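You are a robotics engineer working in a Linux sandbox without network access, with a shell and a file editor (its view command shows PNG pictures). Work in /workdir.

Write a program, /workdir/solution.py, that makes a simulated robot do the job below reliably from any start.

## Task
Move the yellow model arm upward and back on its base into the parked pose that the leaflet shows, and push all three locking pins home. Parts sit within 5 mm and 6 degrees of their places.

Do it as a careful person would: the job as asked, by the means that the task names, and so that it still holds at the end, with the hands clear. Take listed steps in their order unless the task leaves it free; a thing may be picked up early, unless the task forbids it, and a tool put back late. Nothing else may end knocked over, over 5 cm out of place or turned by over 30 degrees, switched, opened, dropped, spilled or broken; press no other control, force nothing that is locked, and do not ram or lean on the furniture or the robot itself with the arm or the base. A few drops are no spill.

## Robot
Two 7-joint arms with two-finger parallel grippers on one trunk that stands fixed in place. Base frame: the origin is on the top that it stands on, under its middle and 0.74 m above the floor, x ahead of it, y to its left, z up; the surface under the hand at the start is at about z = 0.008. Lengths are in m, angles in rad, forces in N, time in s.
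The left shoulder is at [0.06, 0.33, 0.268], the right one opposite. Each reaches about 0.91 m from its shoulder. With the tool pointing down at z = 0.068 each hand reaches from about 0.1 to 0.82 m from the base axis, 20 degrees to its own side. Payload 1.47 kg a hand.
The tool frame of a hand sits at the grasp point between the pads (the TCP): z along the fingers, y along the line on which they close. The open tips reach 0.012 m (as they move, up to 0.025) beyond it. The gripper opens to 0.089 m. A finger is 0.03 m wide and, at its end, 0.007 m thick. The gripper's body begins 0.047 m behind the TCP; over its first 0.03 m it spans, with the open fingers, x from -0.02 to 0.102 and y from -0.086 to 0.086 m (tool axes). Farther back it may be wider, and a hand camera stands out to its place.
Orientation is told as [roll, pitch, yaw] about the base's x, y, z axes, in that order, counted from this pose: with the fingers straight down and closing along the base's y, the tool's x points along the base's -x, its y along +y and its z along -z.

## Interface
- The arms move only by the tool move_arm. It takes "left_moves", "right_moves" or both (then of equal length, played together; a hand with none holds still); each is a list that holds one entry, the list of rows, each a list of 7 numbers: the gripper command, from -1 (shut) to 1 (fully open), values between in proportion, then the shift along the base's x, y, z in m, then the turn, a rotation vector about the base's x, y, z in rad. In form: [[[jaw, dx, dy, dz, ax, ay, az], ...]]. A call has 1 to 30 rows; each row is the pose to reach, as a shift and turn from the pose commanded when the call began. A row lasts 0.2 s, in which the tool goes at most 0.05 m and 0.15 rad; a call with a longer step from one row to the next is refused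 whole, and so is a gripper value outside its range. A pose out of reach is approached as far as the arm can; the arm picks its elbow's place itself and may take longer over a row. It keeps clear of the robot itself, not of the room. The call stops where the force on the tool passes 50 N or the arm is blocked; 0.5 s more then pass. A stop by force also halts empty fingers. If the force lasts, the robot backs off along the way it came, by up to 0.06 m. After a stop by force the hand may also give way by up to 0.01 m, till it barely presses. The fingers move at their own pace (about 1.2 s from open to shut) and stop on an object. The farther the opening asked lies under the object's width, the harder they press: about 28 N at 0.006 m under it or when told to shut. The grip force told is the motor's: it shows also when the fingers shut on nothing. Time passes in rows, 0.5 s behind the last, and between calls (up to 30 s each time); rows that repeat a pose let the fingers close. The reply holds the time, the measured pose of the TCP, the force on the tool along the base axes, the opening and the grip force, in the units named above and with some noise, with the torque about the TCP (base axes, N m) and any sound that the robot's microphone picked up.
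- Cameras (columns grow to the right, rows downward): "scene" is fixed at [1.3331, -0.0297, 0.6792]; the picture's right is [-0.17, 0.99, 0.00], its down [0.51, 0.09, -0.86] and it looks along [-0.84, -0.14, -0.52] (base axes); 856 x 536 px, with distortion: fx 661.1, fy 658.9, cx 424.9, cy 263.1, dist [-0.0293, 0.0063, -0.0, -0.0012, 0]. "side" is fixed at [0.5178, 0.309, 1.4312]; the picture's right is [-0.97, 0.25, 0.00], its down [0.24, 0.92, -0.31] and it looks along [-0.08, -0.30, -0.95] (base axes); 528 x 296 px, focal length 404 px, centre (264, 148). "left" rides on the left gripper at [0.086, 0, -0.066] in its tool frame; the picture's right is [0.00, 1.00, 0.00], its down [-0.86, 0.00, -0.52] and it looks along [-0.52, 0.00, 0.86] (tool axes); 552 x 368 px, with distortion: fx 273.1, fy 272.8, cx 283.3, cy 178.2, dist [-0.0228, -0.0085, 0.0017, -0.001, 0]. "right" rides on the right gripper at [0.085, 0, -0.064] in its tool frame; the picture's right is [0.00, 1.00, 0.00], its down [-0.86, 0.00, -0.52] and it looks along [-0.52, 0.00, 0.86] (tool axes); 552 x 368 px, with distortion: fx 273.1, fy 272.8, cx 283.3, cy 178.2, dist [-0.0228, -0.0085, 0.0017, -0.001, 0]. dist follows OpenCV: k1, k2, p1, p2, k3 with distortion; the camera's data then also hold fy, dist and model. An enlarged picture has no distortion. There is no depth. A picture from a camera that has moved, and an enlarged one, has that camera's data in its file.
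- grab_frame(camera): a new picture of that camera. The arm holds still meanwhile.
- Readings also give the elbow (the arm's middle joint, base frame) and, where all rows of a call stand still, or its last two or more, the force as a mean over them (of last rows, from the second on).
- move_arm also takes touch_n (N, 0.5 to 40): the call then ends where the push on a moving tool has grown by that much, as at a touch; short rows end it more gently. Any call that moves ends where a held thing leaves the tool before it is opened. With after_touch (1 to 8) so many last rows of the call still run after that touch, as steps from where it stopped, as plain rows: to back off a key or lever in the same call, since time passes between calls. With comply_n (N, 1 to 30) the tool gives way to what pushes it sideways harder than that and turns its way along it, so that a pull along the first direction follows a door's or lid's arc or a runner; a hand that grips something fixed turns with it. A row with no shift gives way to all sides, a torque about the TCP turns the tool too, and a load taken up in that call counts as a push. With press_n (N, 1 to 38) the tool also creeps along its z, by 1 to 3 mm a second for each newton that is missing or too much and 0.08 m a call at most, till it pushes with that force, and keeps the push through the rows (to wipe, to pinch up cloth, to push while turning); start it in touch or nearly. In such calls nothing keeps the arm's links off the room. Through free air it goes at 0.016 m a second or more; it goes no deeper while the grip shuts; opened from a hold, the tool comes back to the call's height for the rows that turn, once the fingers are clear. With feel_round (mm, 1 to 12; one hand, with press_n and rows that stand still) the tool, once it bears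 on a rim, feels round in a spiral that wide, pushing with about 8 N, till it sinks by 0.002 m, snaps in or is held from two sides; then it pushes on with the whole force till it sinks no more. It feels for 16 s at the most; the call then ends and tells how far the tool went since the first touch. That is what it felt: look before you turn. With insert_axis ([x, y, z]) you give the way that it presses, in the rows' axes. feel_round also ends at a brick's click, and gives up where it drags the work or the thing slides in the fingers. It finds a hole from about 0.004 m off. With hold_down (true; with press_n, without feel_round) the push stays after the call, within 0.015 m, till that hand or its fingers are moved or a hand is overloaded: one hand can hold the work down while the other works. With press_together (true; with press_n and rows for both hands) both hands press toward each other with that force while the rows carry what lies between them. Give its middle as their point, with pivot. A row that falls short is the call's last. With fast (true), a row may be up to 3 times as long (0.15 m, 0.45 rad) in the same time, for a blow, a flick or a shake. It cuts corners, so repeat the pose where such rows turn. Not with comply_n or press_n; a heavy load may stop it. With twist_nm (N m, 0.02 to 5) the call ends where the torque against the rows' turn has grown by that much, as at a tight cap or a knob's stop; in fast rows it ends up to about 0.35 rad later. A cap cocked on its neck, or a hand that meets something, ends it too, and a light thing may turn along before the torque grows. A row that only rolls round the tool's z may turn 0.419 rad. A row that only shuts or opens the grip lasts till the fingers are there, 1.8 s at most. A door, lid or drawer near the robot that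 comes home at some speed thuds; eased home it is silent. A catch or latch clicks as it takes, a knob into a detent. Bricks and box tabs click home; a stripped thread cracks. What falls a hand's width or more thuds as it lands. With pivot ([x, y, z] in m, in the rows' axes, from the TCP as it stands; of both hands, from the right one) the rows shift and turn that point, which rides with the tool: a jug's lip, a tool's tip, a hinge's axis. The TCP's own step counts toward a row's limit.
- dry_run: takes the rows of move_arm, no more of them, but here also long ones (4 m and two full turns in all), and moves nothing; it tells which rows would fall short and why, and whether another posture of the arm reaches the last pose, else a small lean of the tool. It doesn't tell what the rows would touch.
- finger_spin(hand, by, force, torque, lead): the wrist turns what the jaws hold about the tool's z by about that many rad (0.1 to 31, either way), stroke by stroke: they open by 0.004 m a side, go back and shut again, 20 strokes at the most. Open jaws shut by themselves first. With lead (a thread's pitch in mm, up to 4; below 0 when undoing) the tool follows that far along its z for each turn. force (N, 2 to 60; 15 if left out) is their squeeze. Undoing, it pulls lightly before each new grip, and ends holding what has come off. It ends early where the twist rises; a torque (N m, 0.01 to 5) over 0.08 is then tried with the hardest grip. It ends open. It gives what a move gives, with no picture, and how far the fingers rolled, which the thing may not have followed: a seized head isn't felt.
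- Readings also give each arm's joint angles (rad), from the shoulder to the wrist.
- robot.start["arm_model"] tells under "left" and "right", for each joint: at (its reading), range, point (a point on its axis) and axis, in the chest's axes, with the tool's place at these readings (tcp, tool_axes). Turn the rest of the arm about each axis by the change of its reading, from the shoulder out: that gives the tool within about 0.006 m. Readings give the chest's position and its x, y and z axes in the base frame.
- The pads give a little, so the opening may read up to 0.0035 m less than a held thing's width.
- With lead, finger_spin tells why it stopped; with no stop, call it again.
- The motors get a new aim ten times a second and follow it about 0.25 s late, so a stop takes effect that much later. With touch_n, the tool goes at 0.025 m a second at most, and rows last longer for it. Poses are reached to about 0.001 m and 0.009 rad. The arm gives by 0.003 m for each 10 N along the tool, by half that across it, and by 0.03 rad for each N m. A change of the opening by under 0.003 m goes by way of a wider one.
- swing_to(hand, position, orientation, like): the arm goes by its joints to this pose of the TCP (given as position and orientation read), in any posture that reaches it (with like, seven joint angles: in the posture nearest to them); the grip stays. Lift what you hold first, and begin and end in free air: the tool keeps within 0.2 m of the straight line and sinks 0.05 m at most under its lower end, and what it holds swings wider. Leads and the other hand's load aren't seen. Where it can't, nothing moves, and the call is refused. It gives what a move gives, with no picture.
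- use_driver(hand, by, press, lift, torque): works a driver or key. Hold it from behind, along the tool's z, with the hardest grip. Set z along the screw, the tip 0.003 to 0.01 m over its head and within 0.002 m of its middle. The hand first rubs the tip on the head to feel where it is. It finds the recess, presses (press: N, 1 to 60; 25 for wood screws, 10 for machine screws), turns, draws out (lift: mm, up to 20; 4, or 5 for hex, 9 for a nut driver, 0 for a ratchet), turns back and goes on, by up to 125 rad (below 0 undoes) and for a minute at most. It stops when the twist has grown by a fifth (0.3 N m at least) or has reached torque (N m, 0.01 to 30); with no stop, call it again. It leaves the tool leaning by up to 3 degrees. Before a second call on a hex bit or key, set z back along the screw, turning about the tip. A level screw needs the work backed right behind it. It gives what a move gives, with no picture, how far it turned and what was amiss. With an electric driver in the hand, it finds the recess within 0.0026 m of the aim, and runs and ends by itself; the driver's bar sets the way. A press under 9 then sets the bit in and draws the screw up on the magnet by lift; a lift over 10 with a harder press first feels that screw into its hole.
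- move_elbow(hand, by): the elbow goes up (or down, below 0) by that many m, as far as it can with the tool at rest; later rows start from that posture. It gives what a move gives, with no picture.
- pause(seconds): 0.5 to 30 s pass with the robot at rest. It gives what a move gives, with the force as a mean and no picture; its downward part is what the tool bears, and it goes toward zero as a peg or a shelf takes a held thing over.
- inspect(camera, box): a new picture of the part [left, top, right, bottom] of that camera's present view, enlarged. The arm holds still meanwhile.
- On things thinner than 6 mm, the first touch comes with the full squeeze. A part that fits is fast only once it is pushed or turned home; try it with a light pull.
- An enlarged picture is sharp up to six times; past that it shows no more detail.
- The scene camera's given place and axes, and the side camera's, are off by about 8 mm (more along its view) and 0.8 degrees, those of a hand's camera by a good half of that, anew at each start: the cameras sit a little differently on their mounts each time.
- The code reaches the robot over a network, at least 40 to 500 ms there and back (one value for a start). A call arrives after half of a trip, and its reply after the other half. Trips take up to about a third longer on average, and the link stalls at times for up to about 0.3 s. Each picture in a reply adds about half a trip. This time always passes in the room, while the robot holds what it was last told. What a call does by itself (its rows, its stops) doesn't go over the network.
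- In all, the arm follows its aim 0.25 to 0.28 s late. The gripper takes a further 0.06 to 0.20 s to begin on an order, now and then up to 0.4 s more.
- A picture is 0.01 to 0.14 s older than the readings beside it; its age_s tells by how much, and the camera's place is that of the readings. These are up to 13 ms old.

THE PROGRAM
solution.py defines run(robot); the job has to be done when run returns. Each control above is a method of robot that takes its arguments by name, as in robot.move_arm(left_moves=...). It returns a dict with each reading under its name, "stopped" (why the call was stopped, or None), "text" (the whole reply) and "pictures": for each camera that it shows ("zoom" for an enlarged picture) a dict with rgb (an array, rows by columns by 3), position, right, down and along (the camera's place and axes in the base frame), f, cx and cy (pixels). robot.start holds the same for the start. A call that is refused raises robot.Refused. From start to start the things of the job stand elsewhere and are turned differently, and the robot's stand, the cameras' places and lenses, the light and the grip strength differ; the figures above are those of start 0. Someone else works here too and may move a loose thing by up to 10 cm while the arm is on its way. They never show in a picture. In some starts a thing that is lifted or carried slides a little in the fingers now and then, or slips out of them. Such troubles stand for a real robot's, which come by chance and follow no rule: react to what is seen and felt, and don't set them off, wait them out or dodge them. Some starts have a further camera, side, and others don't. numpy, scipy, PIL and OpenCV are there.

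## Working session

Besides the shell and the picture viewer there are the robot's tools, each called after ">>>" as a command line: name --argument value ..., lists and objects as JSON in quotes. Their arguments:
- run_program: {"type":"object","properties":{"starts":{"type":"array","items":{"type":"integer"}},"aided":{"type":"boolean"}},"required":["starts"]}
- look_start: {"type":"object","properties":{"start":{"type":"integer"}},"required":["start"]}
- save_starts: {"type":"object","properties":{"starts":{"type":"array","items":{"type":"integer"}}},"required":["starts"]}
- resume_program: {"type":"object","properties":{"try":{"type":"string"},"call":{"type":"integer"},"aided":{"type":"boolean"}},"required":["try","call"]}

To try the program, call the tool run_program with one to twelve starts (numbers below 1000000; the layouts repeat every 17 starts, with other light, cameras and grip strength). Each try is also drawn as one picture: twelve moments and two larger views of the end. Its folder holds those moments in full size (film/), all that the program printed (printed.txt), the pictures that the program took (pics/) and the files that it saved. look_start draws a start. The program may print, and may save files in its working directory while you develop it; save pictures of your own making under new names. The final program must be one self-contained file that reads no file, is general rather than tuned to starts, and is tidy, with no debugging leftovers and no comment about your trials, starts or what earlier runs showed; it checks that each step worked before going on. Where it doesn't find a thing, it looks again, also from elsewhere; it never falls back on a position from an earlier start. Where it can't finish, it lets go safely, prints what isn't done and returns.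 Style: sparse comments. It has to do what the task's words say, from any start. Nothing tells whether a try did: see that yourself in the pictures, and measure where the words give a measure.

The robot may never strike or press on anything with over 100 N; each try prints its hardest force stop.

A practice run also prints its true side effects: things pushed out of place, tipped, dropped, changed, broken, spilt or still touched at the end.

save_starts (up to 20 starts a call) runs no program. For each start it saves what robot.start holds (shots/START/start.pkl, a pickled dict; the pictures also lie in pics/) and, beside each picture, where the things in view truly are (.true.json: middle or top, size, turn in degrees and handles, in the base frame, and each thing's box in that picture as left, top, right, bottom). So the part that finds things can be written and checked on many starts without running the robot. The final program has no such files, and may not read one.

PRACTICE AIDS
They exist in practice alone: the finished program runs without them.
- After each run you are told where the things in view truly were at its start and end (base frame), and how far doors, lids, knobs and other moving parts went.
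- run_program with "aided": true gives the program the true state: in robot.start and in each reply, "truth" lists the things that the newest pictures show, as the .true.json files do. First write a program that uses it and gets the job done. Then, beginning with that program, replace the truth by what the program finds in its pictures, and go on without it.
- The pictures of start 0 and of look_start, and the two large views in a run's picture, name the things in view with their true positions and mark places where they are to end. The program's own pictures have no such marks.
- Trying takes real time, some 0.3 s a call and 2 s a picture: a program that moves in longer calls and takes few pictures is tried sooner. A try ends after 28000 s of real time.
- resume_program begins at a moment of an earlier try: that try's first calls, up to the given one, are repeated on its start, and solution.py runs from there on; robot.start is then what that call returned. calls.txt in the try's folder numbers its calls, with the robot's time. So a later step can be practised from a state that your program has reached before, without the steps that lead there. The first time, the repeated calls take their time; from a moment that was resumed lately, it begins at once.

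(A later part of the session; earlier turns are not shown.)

View /workdir/runs/002_start0/pics/001_zoom.png

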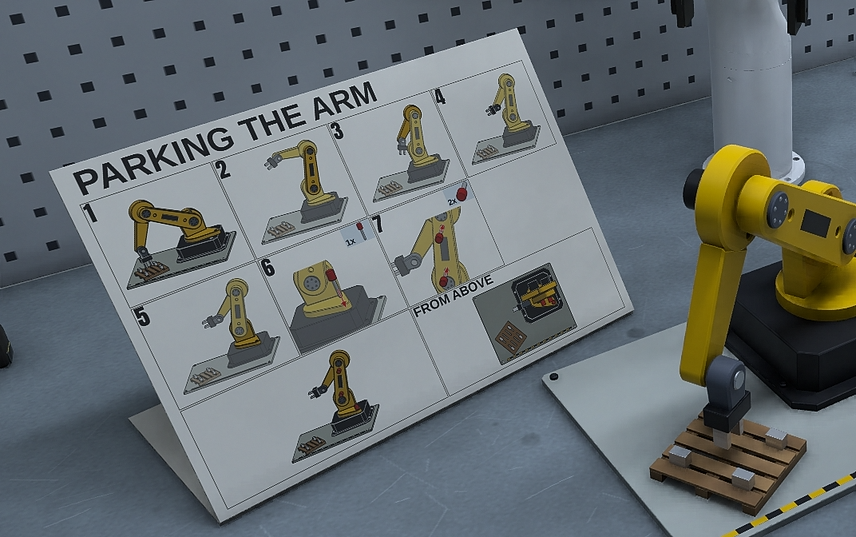

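View /workdir/runs/002_start0/pics/003_zoom.png

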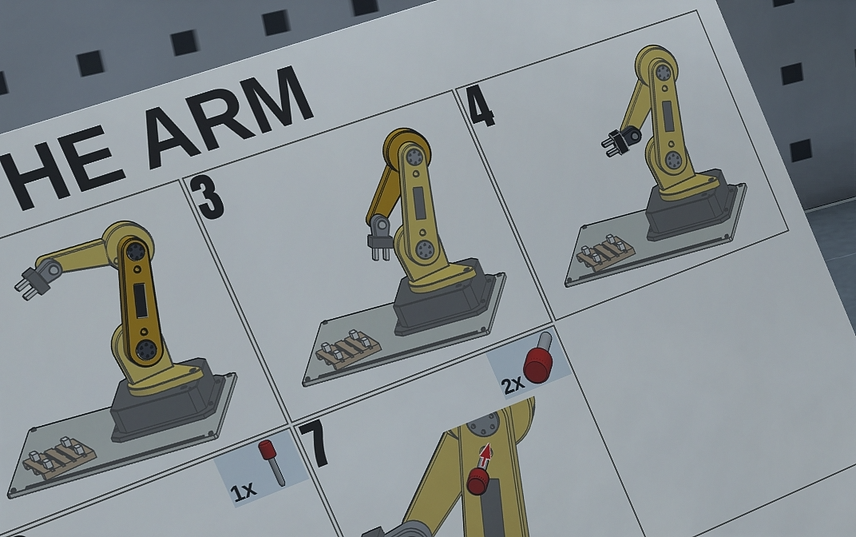

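View /workdir/runs/002_start0/pics/004_zoom.png

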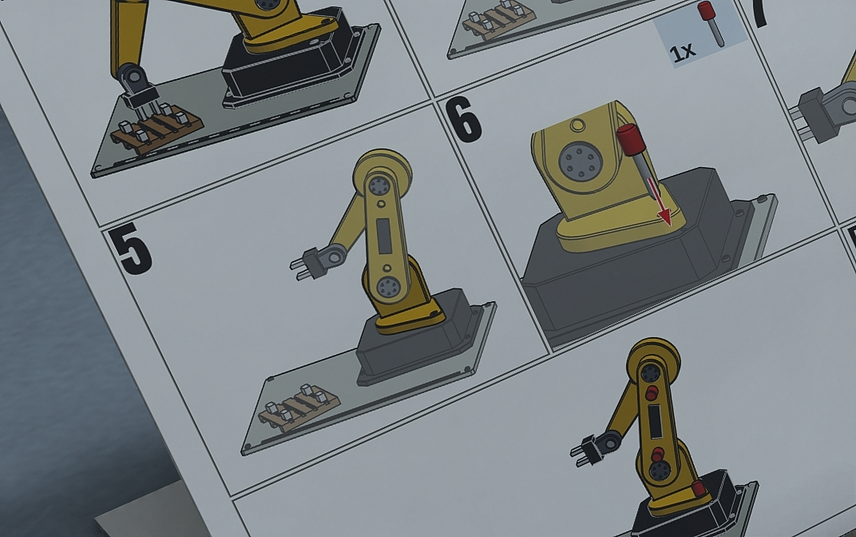

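View /workdir/runs/002_start0/pics/005_zoom.png

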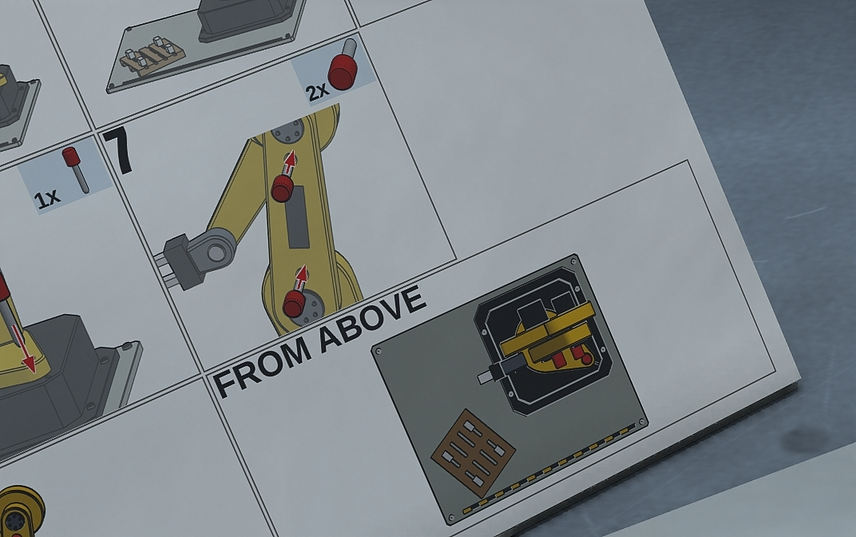

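View /workdir/runs/002_start0/pics/007_zoom.png

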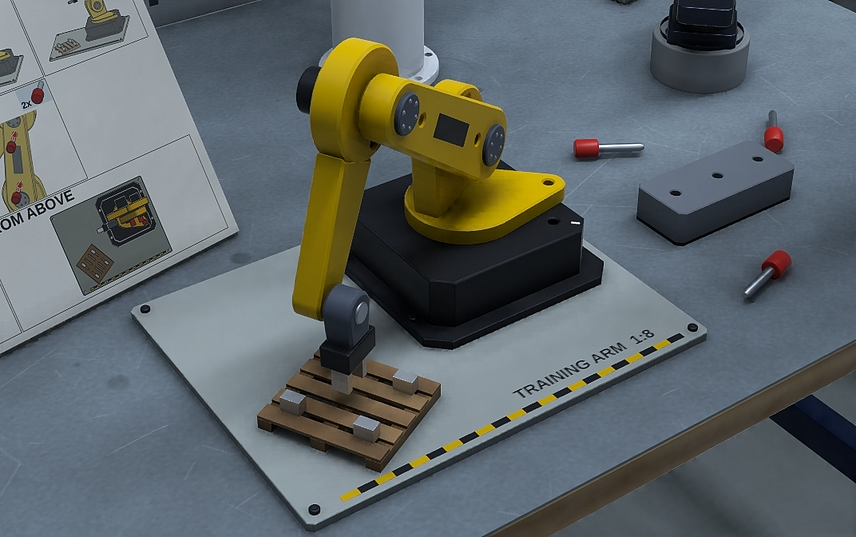

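View /workdir/runs/002_start0/film.png

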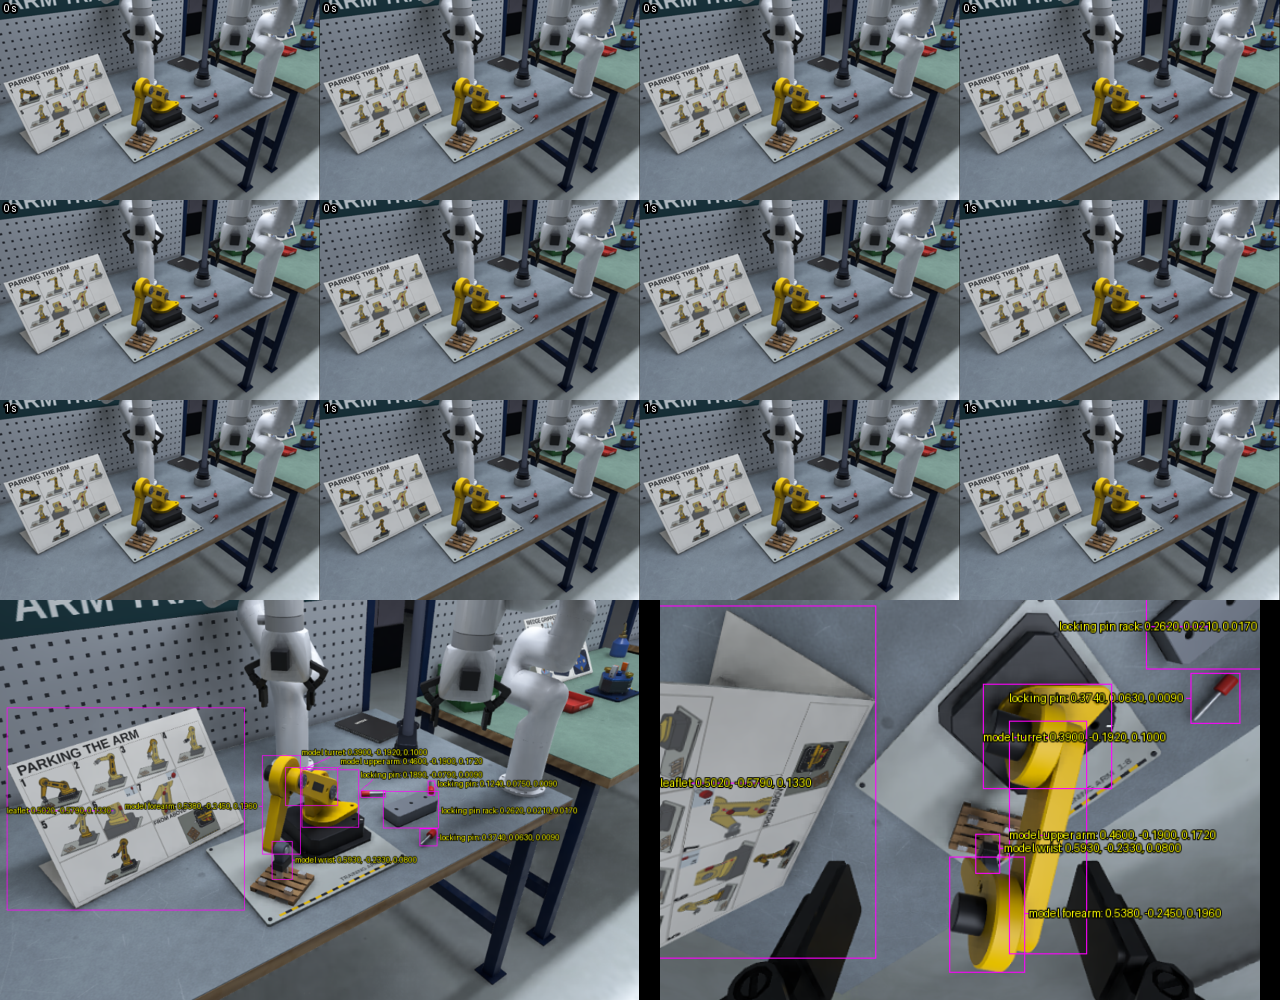

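```bash
cd /workdir; cat > summ.py <<'EOF'
import json,pickle,numpy as np,glob
for s in range(17):
    st=pickle.load(open(f'shots/{s}/start.pkl','rb'))
    th={}
    for c in ('scene','side','left','right'):
        try: t=json.load(open(f'shots/{s}/pics/000_{c}.true.json'))
        except: continue
        for x in t['things']:
            th[(x['name'],tuple(x['centre']))]=x
    print('START',s,list(st['pictures']),st['pictures']['scene']['position'],st['pictures']['scene']['rgb'].shape,st['left_position'],st['right_position'],st['chest position'],st['arm_model']['left']['point'][0])
    for k,x in sorted(th.items()):
        print('   ',x['name'],x['centre'],{a:b for a,b in x.items() if a in('yaw','tilt','axis','pivot','now')})
EOF
python3 summ.py
python3 - <<'EOF'
from PIL import Image
for k in range(3):
    im=Image.new('RGB',(856*2,536*3))
    for i in range(6):
        s=k*6+i
        if s>16: break
        im.paste(Image.open(f'/workdir/shots/{s}/pics/000_scene.png').convert('RGB').resize((856,536)),((i%2)*856,(i//2)*536))
    im.save(f'/workdir/pics/sheet{k}.png')
EOF
```

```text
START 0 ['scene', 'right', 'left', 'side'] [ 1.3331 -0.0297  0.6792] (536, 856, 3) [0.3804, 0.0932, 0.3096] [0.3802, -0.2638, 0.3266] [-0.0002, -0.0, 0.268] [0.06, 0.33, 0.0]
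    leaflet [0.502, -0.579, 0.133] {'yaw': 146.0, 'tilt': 0}
    locking pin [0.124, 0.075, 0.009] {'yaw': 90.0, 'tilt': 90}
    locking pin [0.189, -0.079, 0.009] {'yaw': 14.0, 'tilt': 90}
    locking pin [0.374, 0.063, 0.009] {'yaw': -119.0, 'tilt': 90}
    locking pin rack [0.262, 0.021, 0.017] {'yaw': 135.0, 'tilt': 0}
    model forearm [0.538, -0.245, 0.196] {'axis': [-0.29, -0.96, 0.0], 'pivot': [0.529, -0.225, 0.226], 'now': -98.0}
    model turret [0.39, -0.192, 0.1] {'axis': [0.0, 0.0, 1.0], 'pivot': [0.396, -0.184, 0.0], 'now': 28.0}
    model upper arm [0.46, -0.19, 0.172] {'axis': [-0.29, -0.96, 0.0], 'pivot': [0.396, -0.184, 0.128], 'now': -55.0}
    model wrist [0.593, -0.233, 0.08] {'axis': [-0.29, -0.96, 0.0], 'pivot': [0.59, -0.243, 0.101], 'now': -27.0}
START 1 ['scene', 'right', 'left', 'side'] [1.5388 0.1283 0.9702] (536, 856, 3) [0.382, 0.0863, 0.301] [0.3309, -0.2096, 0.3586] [0.0003, -0.0003, 0.2679] [0.06, 0.33, 0.0]
    locking pin [0.093, 0.069, 0.009] {'yaw': 43.0, 'tilt': 90}
    locking pin [0.143, -0.119, 0.009] {'yaw': 45.0, 'tilt': 90}
    locking pin [0.279, 0.127, 0.009] {'yaw': -32.0, 'tilt': 90}
    locking pin rack [0.191, 0.092, 0.017] {'yaw': 135.0, 'tilt': 0}
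    model forearm [0.468, -0.174, 0.196] {'axis': [-0.29, -0.96, 0.0], 'pivot': [0.458, -0.154, 0.226], 'now': -98.0}
    model turret [0.319, -0.121, 0.1] {'axis': [0.0, 0.0, 1.0], 'pivot': [0.325, -0.113, 0.0], 'now': 28.0}
    model upper arm [0.389, -0.12, 0.172] {'axis': [-0.29, -0.96, 0.0], 'pivot': [0.325, -0.113, 0.128], 'now': -55.0}
    model wrist [0.522, -0.162, 0.08] {'axis': [-0.29, -0.96, 0.0], 'pivot': [0.519, -0.172, 0.101], 'now': -27.0}
START 2 ['scene', 'right', 'left', 'side'] [0.4679 0.7258 1.2239] (536, 856, 3) [0.3309, 0.2091, 0.3531] [0.5921, -0.1622, 0.2637] [-0.0001, -0.0, 0.268] [0.06, 0.33, 0.0]
    locking pin [0.127, 0.049, 0.009] {'yaw': 72.0, 'tilt': 90}
    locking pin [0.254, 0.169, 0.009] {'yaw': 29.0, 'tilt': 90}
    locking pin [0.33, 0.127, 0.009] {'yaw': 28.0, 'tilt': 90}
    locking pin rack [0.191, 0.092, 0.017] {'yaw': 135.0, 'tilt': 0}
    model forearm [0.468, -0.174, 0.196] {'axis': [-0.29, -0.96, 0.0], 'pivot': [0.458, -0.154, 0.226], 'now': -98.0}
    model turret [0.319, -0.121, 0.1] {'axis': [0.0, 0.0, 1.0], 'pivot': [0.325, -0.113, 0.0], 'now': 28.0}
    model upper arm [0.389, -0.12, 0.172] {'axis': [-0.29, -0.96, 0.0], 'pivot': [0.325, -0.113, 0.128], 'now': -55.0}
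    model wrist [0.522, -0.162, 0.08] {'axis': [-0.29, -0.96, 0.0], 'pivot': [0.519, -0.172, 0.101], 'now': -27.0}
START 3 ['scene', 'right', 'left', 'side'] [ 1.0992 -0.6538  0.7702] (536, 856, 3) [0.4495, 0.1097, 0.2771] [0.3558, -0.1637, 0.3645] [-0.0, 0.0001, 0.2681] [0.06, 0.33, 0.0]
    locking pin [0.108, -0.1, 0.009] {'yaw': -162.0, 'tilt': 90}
    locking pin [0.272, 0.002, 0.009] {'yaw': -44.0, 'tilt': 90}
    locking pin [0.276, 0.113, 0.009] {'yaw': -139.0, 'tilt': 90}
    locking pin rack [0.191, 0.092, 0.017] {'yaw': 135.0, 'tilt': 0}
    model forearm [0.468, -0.174, 0.196] {'axis': [-0.29, -0.96, 0.0], 'pivot': [0.458, -0.154, 0.226], 'now': -98.0}
    model turret [0.319, -0.121, 0.1] {'axis': [0.0, 0.0, 1.0], 'pivot': [0.325, -0.113, 0.0], 'now': 28.0}
    model upper arm [0.389, -0.12, 0.172] {'axis': [-0.29, -0.96, 0.0], 'pivot': [0.325, -0.113, 0.128], 'now': -55.0}
    model wrist [0.522, -0.162, 0.08] {'axis': [-0.29, -0.96, 0.0], 'pivot': [0.519, -0.172, 0.101], 'now': -27.0}
START 4 ['scene', 'right', 'left', 'side'] [ 1.592  -0.0346  1.1257] (536, 856, 3) [0.3726, 0.2749, 0.3658] [0.385, -0.0709, 0.2982] [0.0, 0.0001, 0.268] [0.06, 0.33, 0.0]
    locking pin [0.121, 0.01, 0.009] {'yaw': -134.0, 'tilt': 90}
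    locking pin [0.162, 0.223, 0.009] {'yaw': -167.0, 'tilt': 90}
    locking pin [0.279, 0.178, 0.009] {'yaw': 88.0, 'tilt': 90}
    locking pin rack [0.191, 0.092, 0.017] {'yaw': 135.0, 'tilt': 0}
    model forearm [0.468, -0.174, 0.196] {'axis': [-0.29, -0.96, 0.0], 'pivot': [0.458, -0.154, 0.226], 'now': -98.0}
    model turret [0.319, -0.121, 0.1] {'axis': [0.0, 0.0, 1.0], 'pivot': [0.325, -0.113, 0.0], 'now': 28.0}
    model upper arm [0.389, -0.12, 0.172] {'axis': [-0.29, -0.96, 0.0], 'pivot': [0.325, -0.113, 0.128], 'now': -55.0}
    model wrist [0.522, -0.162, 0.08] {'axis': [-0.29, -0.96, 0.0], 'pivot': [0.519, -0.172, 0.101], 'now': -27.0}
START 5 ['scene', 'right', 'left', 'side'] [0.8783 0.4961 0.6872] (536, 856, 3) [0.3808, 0.0919, 0.3273] [0.4498, -0.2331, 0.3165] [0.0001, -0.0, 0.268] [0.06, 0.33, 0.0]
    locking pin [0.193, -0.123, 0.009] {'yaw': -65.0, 'tilt': 90}
    locking pin [0.277, 0.203, 0.009] {'yaw': -3.0, 'tilt': 90}
    locking pin [0.37, 0.019, 0.009] {'yaw': -58.0, 'tilt': 90}
    locking pin rack [0.177, -0.047, 0.017] {'yaw': 116.0, 'tilt': 0}
    model forearm [0.538, -0.245, 0.196] {'axis': [-0.29, -0.96, 0.0], 'pivot': [0.529, -0.225, 0.226], 'now': -98.0}
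    model turret [0.39, -0.192, 0.1] {'axis': [0.0, 0.0, 1.0], 'pivot': [0.396, -0.184, 0.0], 'now': 28.0}
    model upper arm [0.46, -0.19, 0.172] {'axis': [-0.29, -0.96, 0.0], 'pivot': [0.396, -0.184, 0.128], 'now': -55.0}
    model wrist [0.593, -0.233, 0.08] {'axis': [-0.29, -0.96, 0.0], 'pivot': [0.59, -0.243, 0.101], 'now': -27.0}
START 6 ['scene', 'right', 'left', 'side'] [ 1.2842 -0.4137  0.8202] (536, 856, 3) [0.3169, 0.0458, 0.3689] [0.4538, -0.4137, 0.266] [0.0001, -0.0, 0.268] [0.06, 0.33, 0.0]
    leaflet [0.5, -0.677, 0.133] {'yaw': 133.0, 'tilt': 0}
    locking pin [0.129, -0.022, 0.009] {'yaw': -168.0, 'tilt': 90}
    locking pin [0.21, -0.11, 0.009] {'yaw': -68.0, 'tilt': 90}
    locking pin [0.357, 0.025, 0.009] {'yaw': 32.0, 'tilt': 90}
    locking pin rack [0.262, 0.021, 0.017] {'yaw': 135.0, 'tilt': 0}
    model forearm [0.538, -0.245, 0.196] {'axis': [-0.29, -0.96, 0.0], 'pivot': [0.529, -0.225, 0.226], 'now': -98.0}
    model turret [0.39, -0.192, 0.1] {'axis': [0.0, 0.0, 1.0], 'pivot': [0.396, -0.184, 0.0], 'now': 28.0}
    model upper arm [0.46, -0.19, 0.172] {'axis': [-0.29, -0.96, 0.0], 'pivot': [0.396, -0.184, 0.128], 'now': -55.0}
    model wrist [0.593, -0.233, 0.08] {'axis': [-0.29, -0.96, 0.0], 'pivot': [0.59, -0.243, 0.101], 'now': -27.0}
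START 7 ['scene', 'right', 'left', 'side'] [ 1.0668 -0.4112  1.0278] (536, 856, 3) [0.3738, 0.1165, 0.3388] [0.4529, -0.2829, 0.2694] [-0.0001, -0.0, 0.268] [0.06, 0.33, 0.0]
    locking pin [0.232, -0.135, 0.009] {'yaw': 114.0, 'tilt': 90}
    locking pin [0.324, 0.134, 0.009] {'yaw': -150.0, 'tilt': 90}
    locking pin [0.365, 0.113, 0.007] {'yaw': 56.0, 'tilt': 83}
    locking pin rack [0.262, 0.021, 0.017] {'yaw': 135.0, 'tilt': 0}
    model forearm [0.538, -0.245, 0.196] {'axis': [-0.29, -0.96, 0.0], 'pivot': [0.529, -0.225, 0.226], 'now': -98.0}
    model turret [0.39, -0.192, 0.1] {'axis': [0.0, 0.0, 1.0], 'pivot': [0.396, -0.184, 0.0], 'now': 28.0}
    model upper arm [0.46, -0.19, 0.172] {'axis': [-0.29, -0.96, 0.0], 'pivot': [0.396, -0.184, 0.128], 'now': -55.0}
    model wrist [0.593, -0.233, 0.08] {'axis': [-0.29, -0.96, 0.0], 'pivot': [0.59, -0.243, 0.101], 'now': -27.0}
START 8 ['scene', 'right', 'left', 'side'] [ 1.1816 -0.0808  0.8777] (536, 856, 3) [0.3713, 0.2764, 0.3686] [0.3779, -0.1021, 0.3231] [0.0002, 0.0, 0.2681] [0.06, 0.33, 0.0]
    locking pin [0.16, -0.072, 0.009] {'yaw': -138.0, 'tilt': 90}
    locking pin [0.168, 0.254, 0.009] {'yaw': -142.0, 'tilt': 90}
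    locking pin [0.263, 0.168, 0.009] {'yaw': 57.0, 'tilt': 90}
    locking pin rack [0.191, 0.092, 0.017] {'yaw': 135.0, 'tilt': 0}
    model forearm [0.468, -0.174, 0.196] {'axis': [-0.29, -0.96, 0.0], 'pivot': [0.458, -0.154, 0.226], 'now': -98.0}
    model turret [0.319, -0.121, 0.1] {'axis': [0.0, 0.0, 1.0], 'pivot': [0.325, -0.113, 0.0], 'now': 28.0}
    model upper arm [0.389, -0.12, 0.172] {'axis': [-0.29, -0.96, 0.0], 'pivot': [0.325, -0.113, 0.128], 'now': -55.0}
    model wrist [0.522, -0.162, 0.08] {'axis': [-0.29, -0.96, 0.0], 'pivot': [0.519, -0.172, 0.101], 'now': -27.0}
START 9 ['scene', 'right', 'left', 'side'] [ 1.2418 -0.0735  0.9102] (536, 856, 3) [0.4189, 0.1969, 0.2632] [0.4276, -0.1771, 0.2722] [0.0, 0.0001, 0.2679] [0.06, 0.33, 0.0]
    locking pin [0.267, 0.175, 0.009] {'yaw': -44.0, 'tilt': 90}
    locking pin [0.349, 0.091, 0.009] {'yaw': 151.0, 'tilt': 90}
    locking pin [0.397, 0.114, 0.009] {'yaw': 138.0, 'tilt': 90}
    locking pin rack [0.262, 0.021, 0.017] {'yaw': 135.0, 'tilt': 0}
    model forearm [0.538, -0.245, 0.196] {'axis': [-0.29, -0.96, 0.0], 'pivot': [0.529, -0.225, 0.226], 'now': -98.0}
    model turret [0.39, -0.192, 0.1] {'axis': [0.0, 0.0, 1.0], 'pivot': [0.396, -0.184, 0.0], 'now': 28.0}
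    model upper arm [0.46, -0.19, 0.172] {'axis': [-0.29, -0.96, 0.0], 'pivot': [0.396, -0.184, 0.128], 'now': -55.0}
    model wrist [0.593, -0.233, 0.08] {'axis': [-0.29, -0.96, 0.0], 'pivot': [0.59, -0.243, 0.101], 'now': -27.0}
START 10 ['scene', 'right', 'left', 'side'] [ 1.5789 -0.2906  1.0605] (536, 856, 3) [0.4059, 0.2222, 0.2795] [0.384, -0.0759, 0.3121] [-0.0002, 0.0001, 0.268] [0.06, 0.33, 0.0]
    locking pin [0.051, 0.152, 0.009] {'yaw': 170.0, 'tilt': 90}
    locking pin [0.31, 0.149, 0.009] {'yaw': -42.0, 'tilt': 90}
    locking pin [0.318, 0.036, 0.011] {'yaw': 173.0, 'tilt': 94}
    locking pin rack [0.191, 0.092, 0.017] {'yaw': 135.0, 'tilt': 0}
    model forearm [0.468, -0.174, 0.196] {'axis': [-0.29, -0.96, 0.0], 'pivot': [0.458, -0.154, 0.226], 'now': -98.0}
    model turret [0.319, -0.121, 0.1] {'axis': [0.0, 0.0, 1.0], 'pivot': [0.325, -0.113, 0.0], 'now': 28.0}
    model upper arm [0.389, -0.12, 0.172] {'axis': [-0.29, -0.96, 0.0], 'pivot': [0.325, -0.113, 0.128], 'now': -55.0}
    model wrist [0.522, -0.162, 0.08] {'axis': [-0.29, -0.96, 0.0], 'pivot': [0.519, -0.172, 0.101], 'now': -27.0}
START 11 ['scene', 'right', 'left', 'side'] [ 1.4203 -0.1123  0.7945] (536, 856, 3) [0.4291, 0.1736, 0.2772] [0.3609, -0.1522, 0.326] [-0.0001, -0.0, 0.2678] [0.06, 0.33, 0.0]
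    locking pin [0.201, -0.024, 0.009] {'yaw': 20.0, 'tilt': 90}
    locking pin [0.273, 0.171, 0.009] {'yaw': 134.0, 'tilt': 90}
    locking pin [0.407, 0.007, 0.011] {'yaw': -125.0, 'tilt': 93}
    locking pin rack [0.262, 0.021, 0.017] {'yaw': 135.0, 'tilt': 0}
    model forearm [0.538, -0.245, 0.196] {'axis': [-0.29, -0.96, 0.0], 'pivot': [0.529, -0.225, 0.226], 'now': -98.0}
    model turret [0.39, -0.192, 0.1] {'axis': [0.0, 0.0, 1.0], 'pivot': [0.396, -0.184, 0.0], 'now': 28.0}
    model upper arm [0.46, -0.19, 0.172] {'axis': [-0.29, -0.96, 0.0], 'pivot': [0.396, -0.184, 0.128], 'now': -55.0}
    model wrist [0.593, -0.233, 0.08] {'axis': [-0.29, -0.96, 0.0], 'pivot': [0.59, -0.243, 0.101], 'now': -27.0}
START 12 ['scene', 'right', 'left', 'side'] [0.5891 0.7399 1.1685] (536, 856, 3) [0.3867, 0.0612, 0.3228] [0.4537, -0.3034, 0.2802] [0.0001, -0.0002, 0.268] [0.06, 0.33, 0.0]
    leaflet [0.53, -0.662, 0.133] {'yaw': 127.0, 'tilt': 0}
    locking pin [0.129, -0.131, 0.009] {'yaw': 93.0, 'tilt': 90}
    locking pin [0.132, 0.094, 0.009] {'yaw': -168.0, 'tilt': 90}
    locking pin [0.181, 0.112, 0.009] {'yaw': -26.0, 'tilt': 90}
    locking pin rack [0.262, 0.021, 0.017] {'yaw': 135.0, 'tilt': 0}
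    model forearm [0.538, -0.245, 0.196] {'axis': [-0.29, -0.96, 0.0], 'pivot': [0.529, -0.225, 0.226], 'now': -98.0}
    model turret [0.39, -0.192, 0.1] {'axis': [0.0, 0.0, 1.0], 'pivot': [0.396, -0.184, 0.0], 'now': 28.0}
    model upper arm [0.46, -0.19, 0.172] {'axis': [-0.29, -0.96, 0.0], 'pivot': [0.396, -0.184, 0.128], 'now': -55.0}
    model wrist [0.593, -0.233, 0.08] {'axis': [-0.29, -0.96, 0.0], 'pivot': [0.59, -0.243, 0.101], 'now': -27.0}
START 13 ['scene', 'right', 'left', 'side'] [ 1.2745 -0.2106  0.7643] (536, 856, 3) [0.3898, 0.039, 0.3249] [0.3735, -0.2734, 0.3386] [-0.0002, 0.0, 0.2678] [0.06, 0.33, 0.0]
    locking pin [0.131, -0.016, 0.009] {'yaw': 58.0, 'tilt': 90}
    locking pin [0.221, -0.104, 0.009] {'yaw': 111.0, 'tilt': 90}
    locking pin [0.248, -0.05, 0.009] {'yaw': 80.0, 'tilt': 90}
    locking pin rack [0.262, 0.021, 0.017] {'yaw': 135.0, 'tilt': 0}
    model forearm [0.538, -0.245, 0.196] {'axis': [-0.29, -0.96, 0.0], 'pivot': [0.529, -0.225, 0.226], 'now': -98.0}
    model turret [0.39, -0.192, 0.1] {'axis': [0.0, 0.0, 1.0], 'pivot': [0.396, -0.184, 0.0], 'now': 28.0}
    model upper arm [0.46, -0.19, 0.172] {'axis': [-0.29, -0.96, 0.0], 'pivot': [0.396, -0.184, 0.128], 'now': -55.0}
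    model wrist [0.593, -0.233, 0.08] {'axis': [-0.29, -0.96, 0.0], 'pivot': [0.59, -0.243, 0.101], 'now': -27.0}
START 14 ['scene', 'right', 'left', 'side'] [ 1.4325 -0.012   0.8503] (536, 856, 3) [0.2348, 0.6903, 0.2919] [0.4626, 0.0038, 0.3468] [0.0001, -0.0001, 0.2681] [0.06, 0.33, 0.0]
    locking pin [0.022, 0.168, 0.009] {'yaw': -149.0, 'tilt': 90}
    locking pin [0.207, 0.196, 0.009] {'yaw': -105.0, 'tilt': 90}
    locking pin [0.283, 0.12, 0.009] {'yaw': 13.0, 'tilt': 90}
    locking pin rack [0.191, 0.092, 0.017] {'yaw': 135.0, 'tilt': 0}
    model forearm [0.468, -0.174, 0.196] {'axis': [-0.29, -0.96, 0.0], 'pivot': [0.458, -0.154, 0.226], 'now': -98.0}
    model turret [0.319, -0.121, 0.1] {'axis': [0.0, 0.0, 1.0], 'pivot': [0.325, -0.113, 0.0], 'now': 28.0}
    model upper arm [0.389, -0.12, 0.172] {'axis': [-0.29, -0.96, 0.0], 'pivot': [0.325, -0.113, 0.128], 'now': -55.0}
    model wrist [0.522, -0.162, 0.08] {'axis': [-0.29, -0.96, 0.0], 'pivot': [0.519, -0.172, 0.101], 'now': -27.0}
START 15 ['scene', 'right', 'left', 'side'] [ 1.3762 -0.3267  1.1218] (536, 856, 3) [0.4016, 0.2302, 0.2814] [0.3675, -0.1355, 0.359] [0.0, -0.0002, 0.2679] [0.06, 0.33, 0.0]
    locking pin [0.089, 0.165, 0.009] {'yaw': 93.0, 'tilt': 90}
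    locking pin [0.232, -0.021, 0.009] {'yaw': -72.0, 'tilt': 90}
    locking pin [0.298, 0.269, 0.004] {'yaw': 112.0, 'tilt': 68}
    locking pin rack [0.191, 0.092, 0.017] {'yaw': 135.0, 'tilt': 0}
    model forearm [0.468, -0.174, 0.196] {'axis': [-0.29, -0.96, 0.0], 'pivot': [0.458, -0.154, 0.226], 'now': -98.0}
    model turret [0.319, -0.121, 0.1] {'axis': [0.0, 0.0, 1.0], 'pivot': [0.325, -0.113, 0.0], 'now': 28.0}
    model upper arm [0.389, -0.12, 0.172] {'axis': [-0.29, -0.96, 0.0], 'pivot': [0.325, -0.113, 0.128], 'now': -55.0}
    model wrist [0.522, -0.162, 0.08] {'axis': [-0.29, -0.96, 0.0], 'pivot': [0.519, -0.172, 0.101], 'now': -27.0}
START 16 ['scene', 'right', 'left', 'side'] [ 1.4642 -0.2615  0.6839] (536, 856, 3) [0.3799, 0.0952, 0.3221] [0.4058, -0.2226, 0.2707] [0.0, 0.0001, 0.2679] [0.06, 0.33, 0.0]
    locking pin [0.233, -0.081, 0.009] {'yaw': -101.0, 'tilt': 90}
    locking pin [0.311, 0.146, 0.009] {'yaw': -48.0, 'tilt': 90}
    locking pin [0.372, 0.022, 0.009] {'yaw': -133.0, 'tilt': 90}
    locking pin rack [0.262, 0.021, 0.017] {'yaw': 135.0, 'tilt': 0}
    model forearm [0.538, -0.245, 0.196] {'axis': [-0.29, -0.96, 0.0], 'pivot': [0.529, -0.225, 0.226], 'now': -98.0}
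    model turret [0.39, -0.192, 0.1] {'axis': [0.0, 0.0, 1.0], 'pivot': [0.396, -0.184, 0.0], 'now': 28.0}
    model upper arm [0.46, -0.19, 0.172] {'axis': [-0.29, -0.96, 0.0], 'pivot': [0.396, -0.184, 0.128], 'now': -55.0}
    model wrist [0.593, -0.233, 0.08] {'axis': [-0.29, -0.96, 0.0], 'pivot': [0.59, -0.243, 0.101], 'now': -27.0}
```

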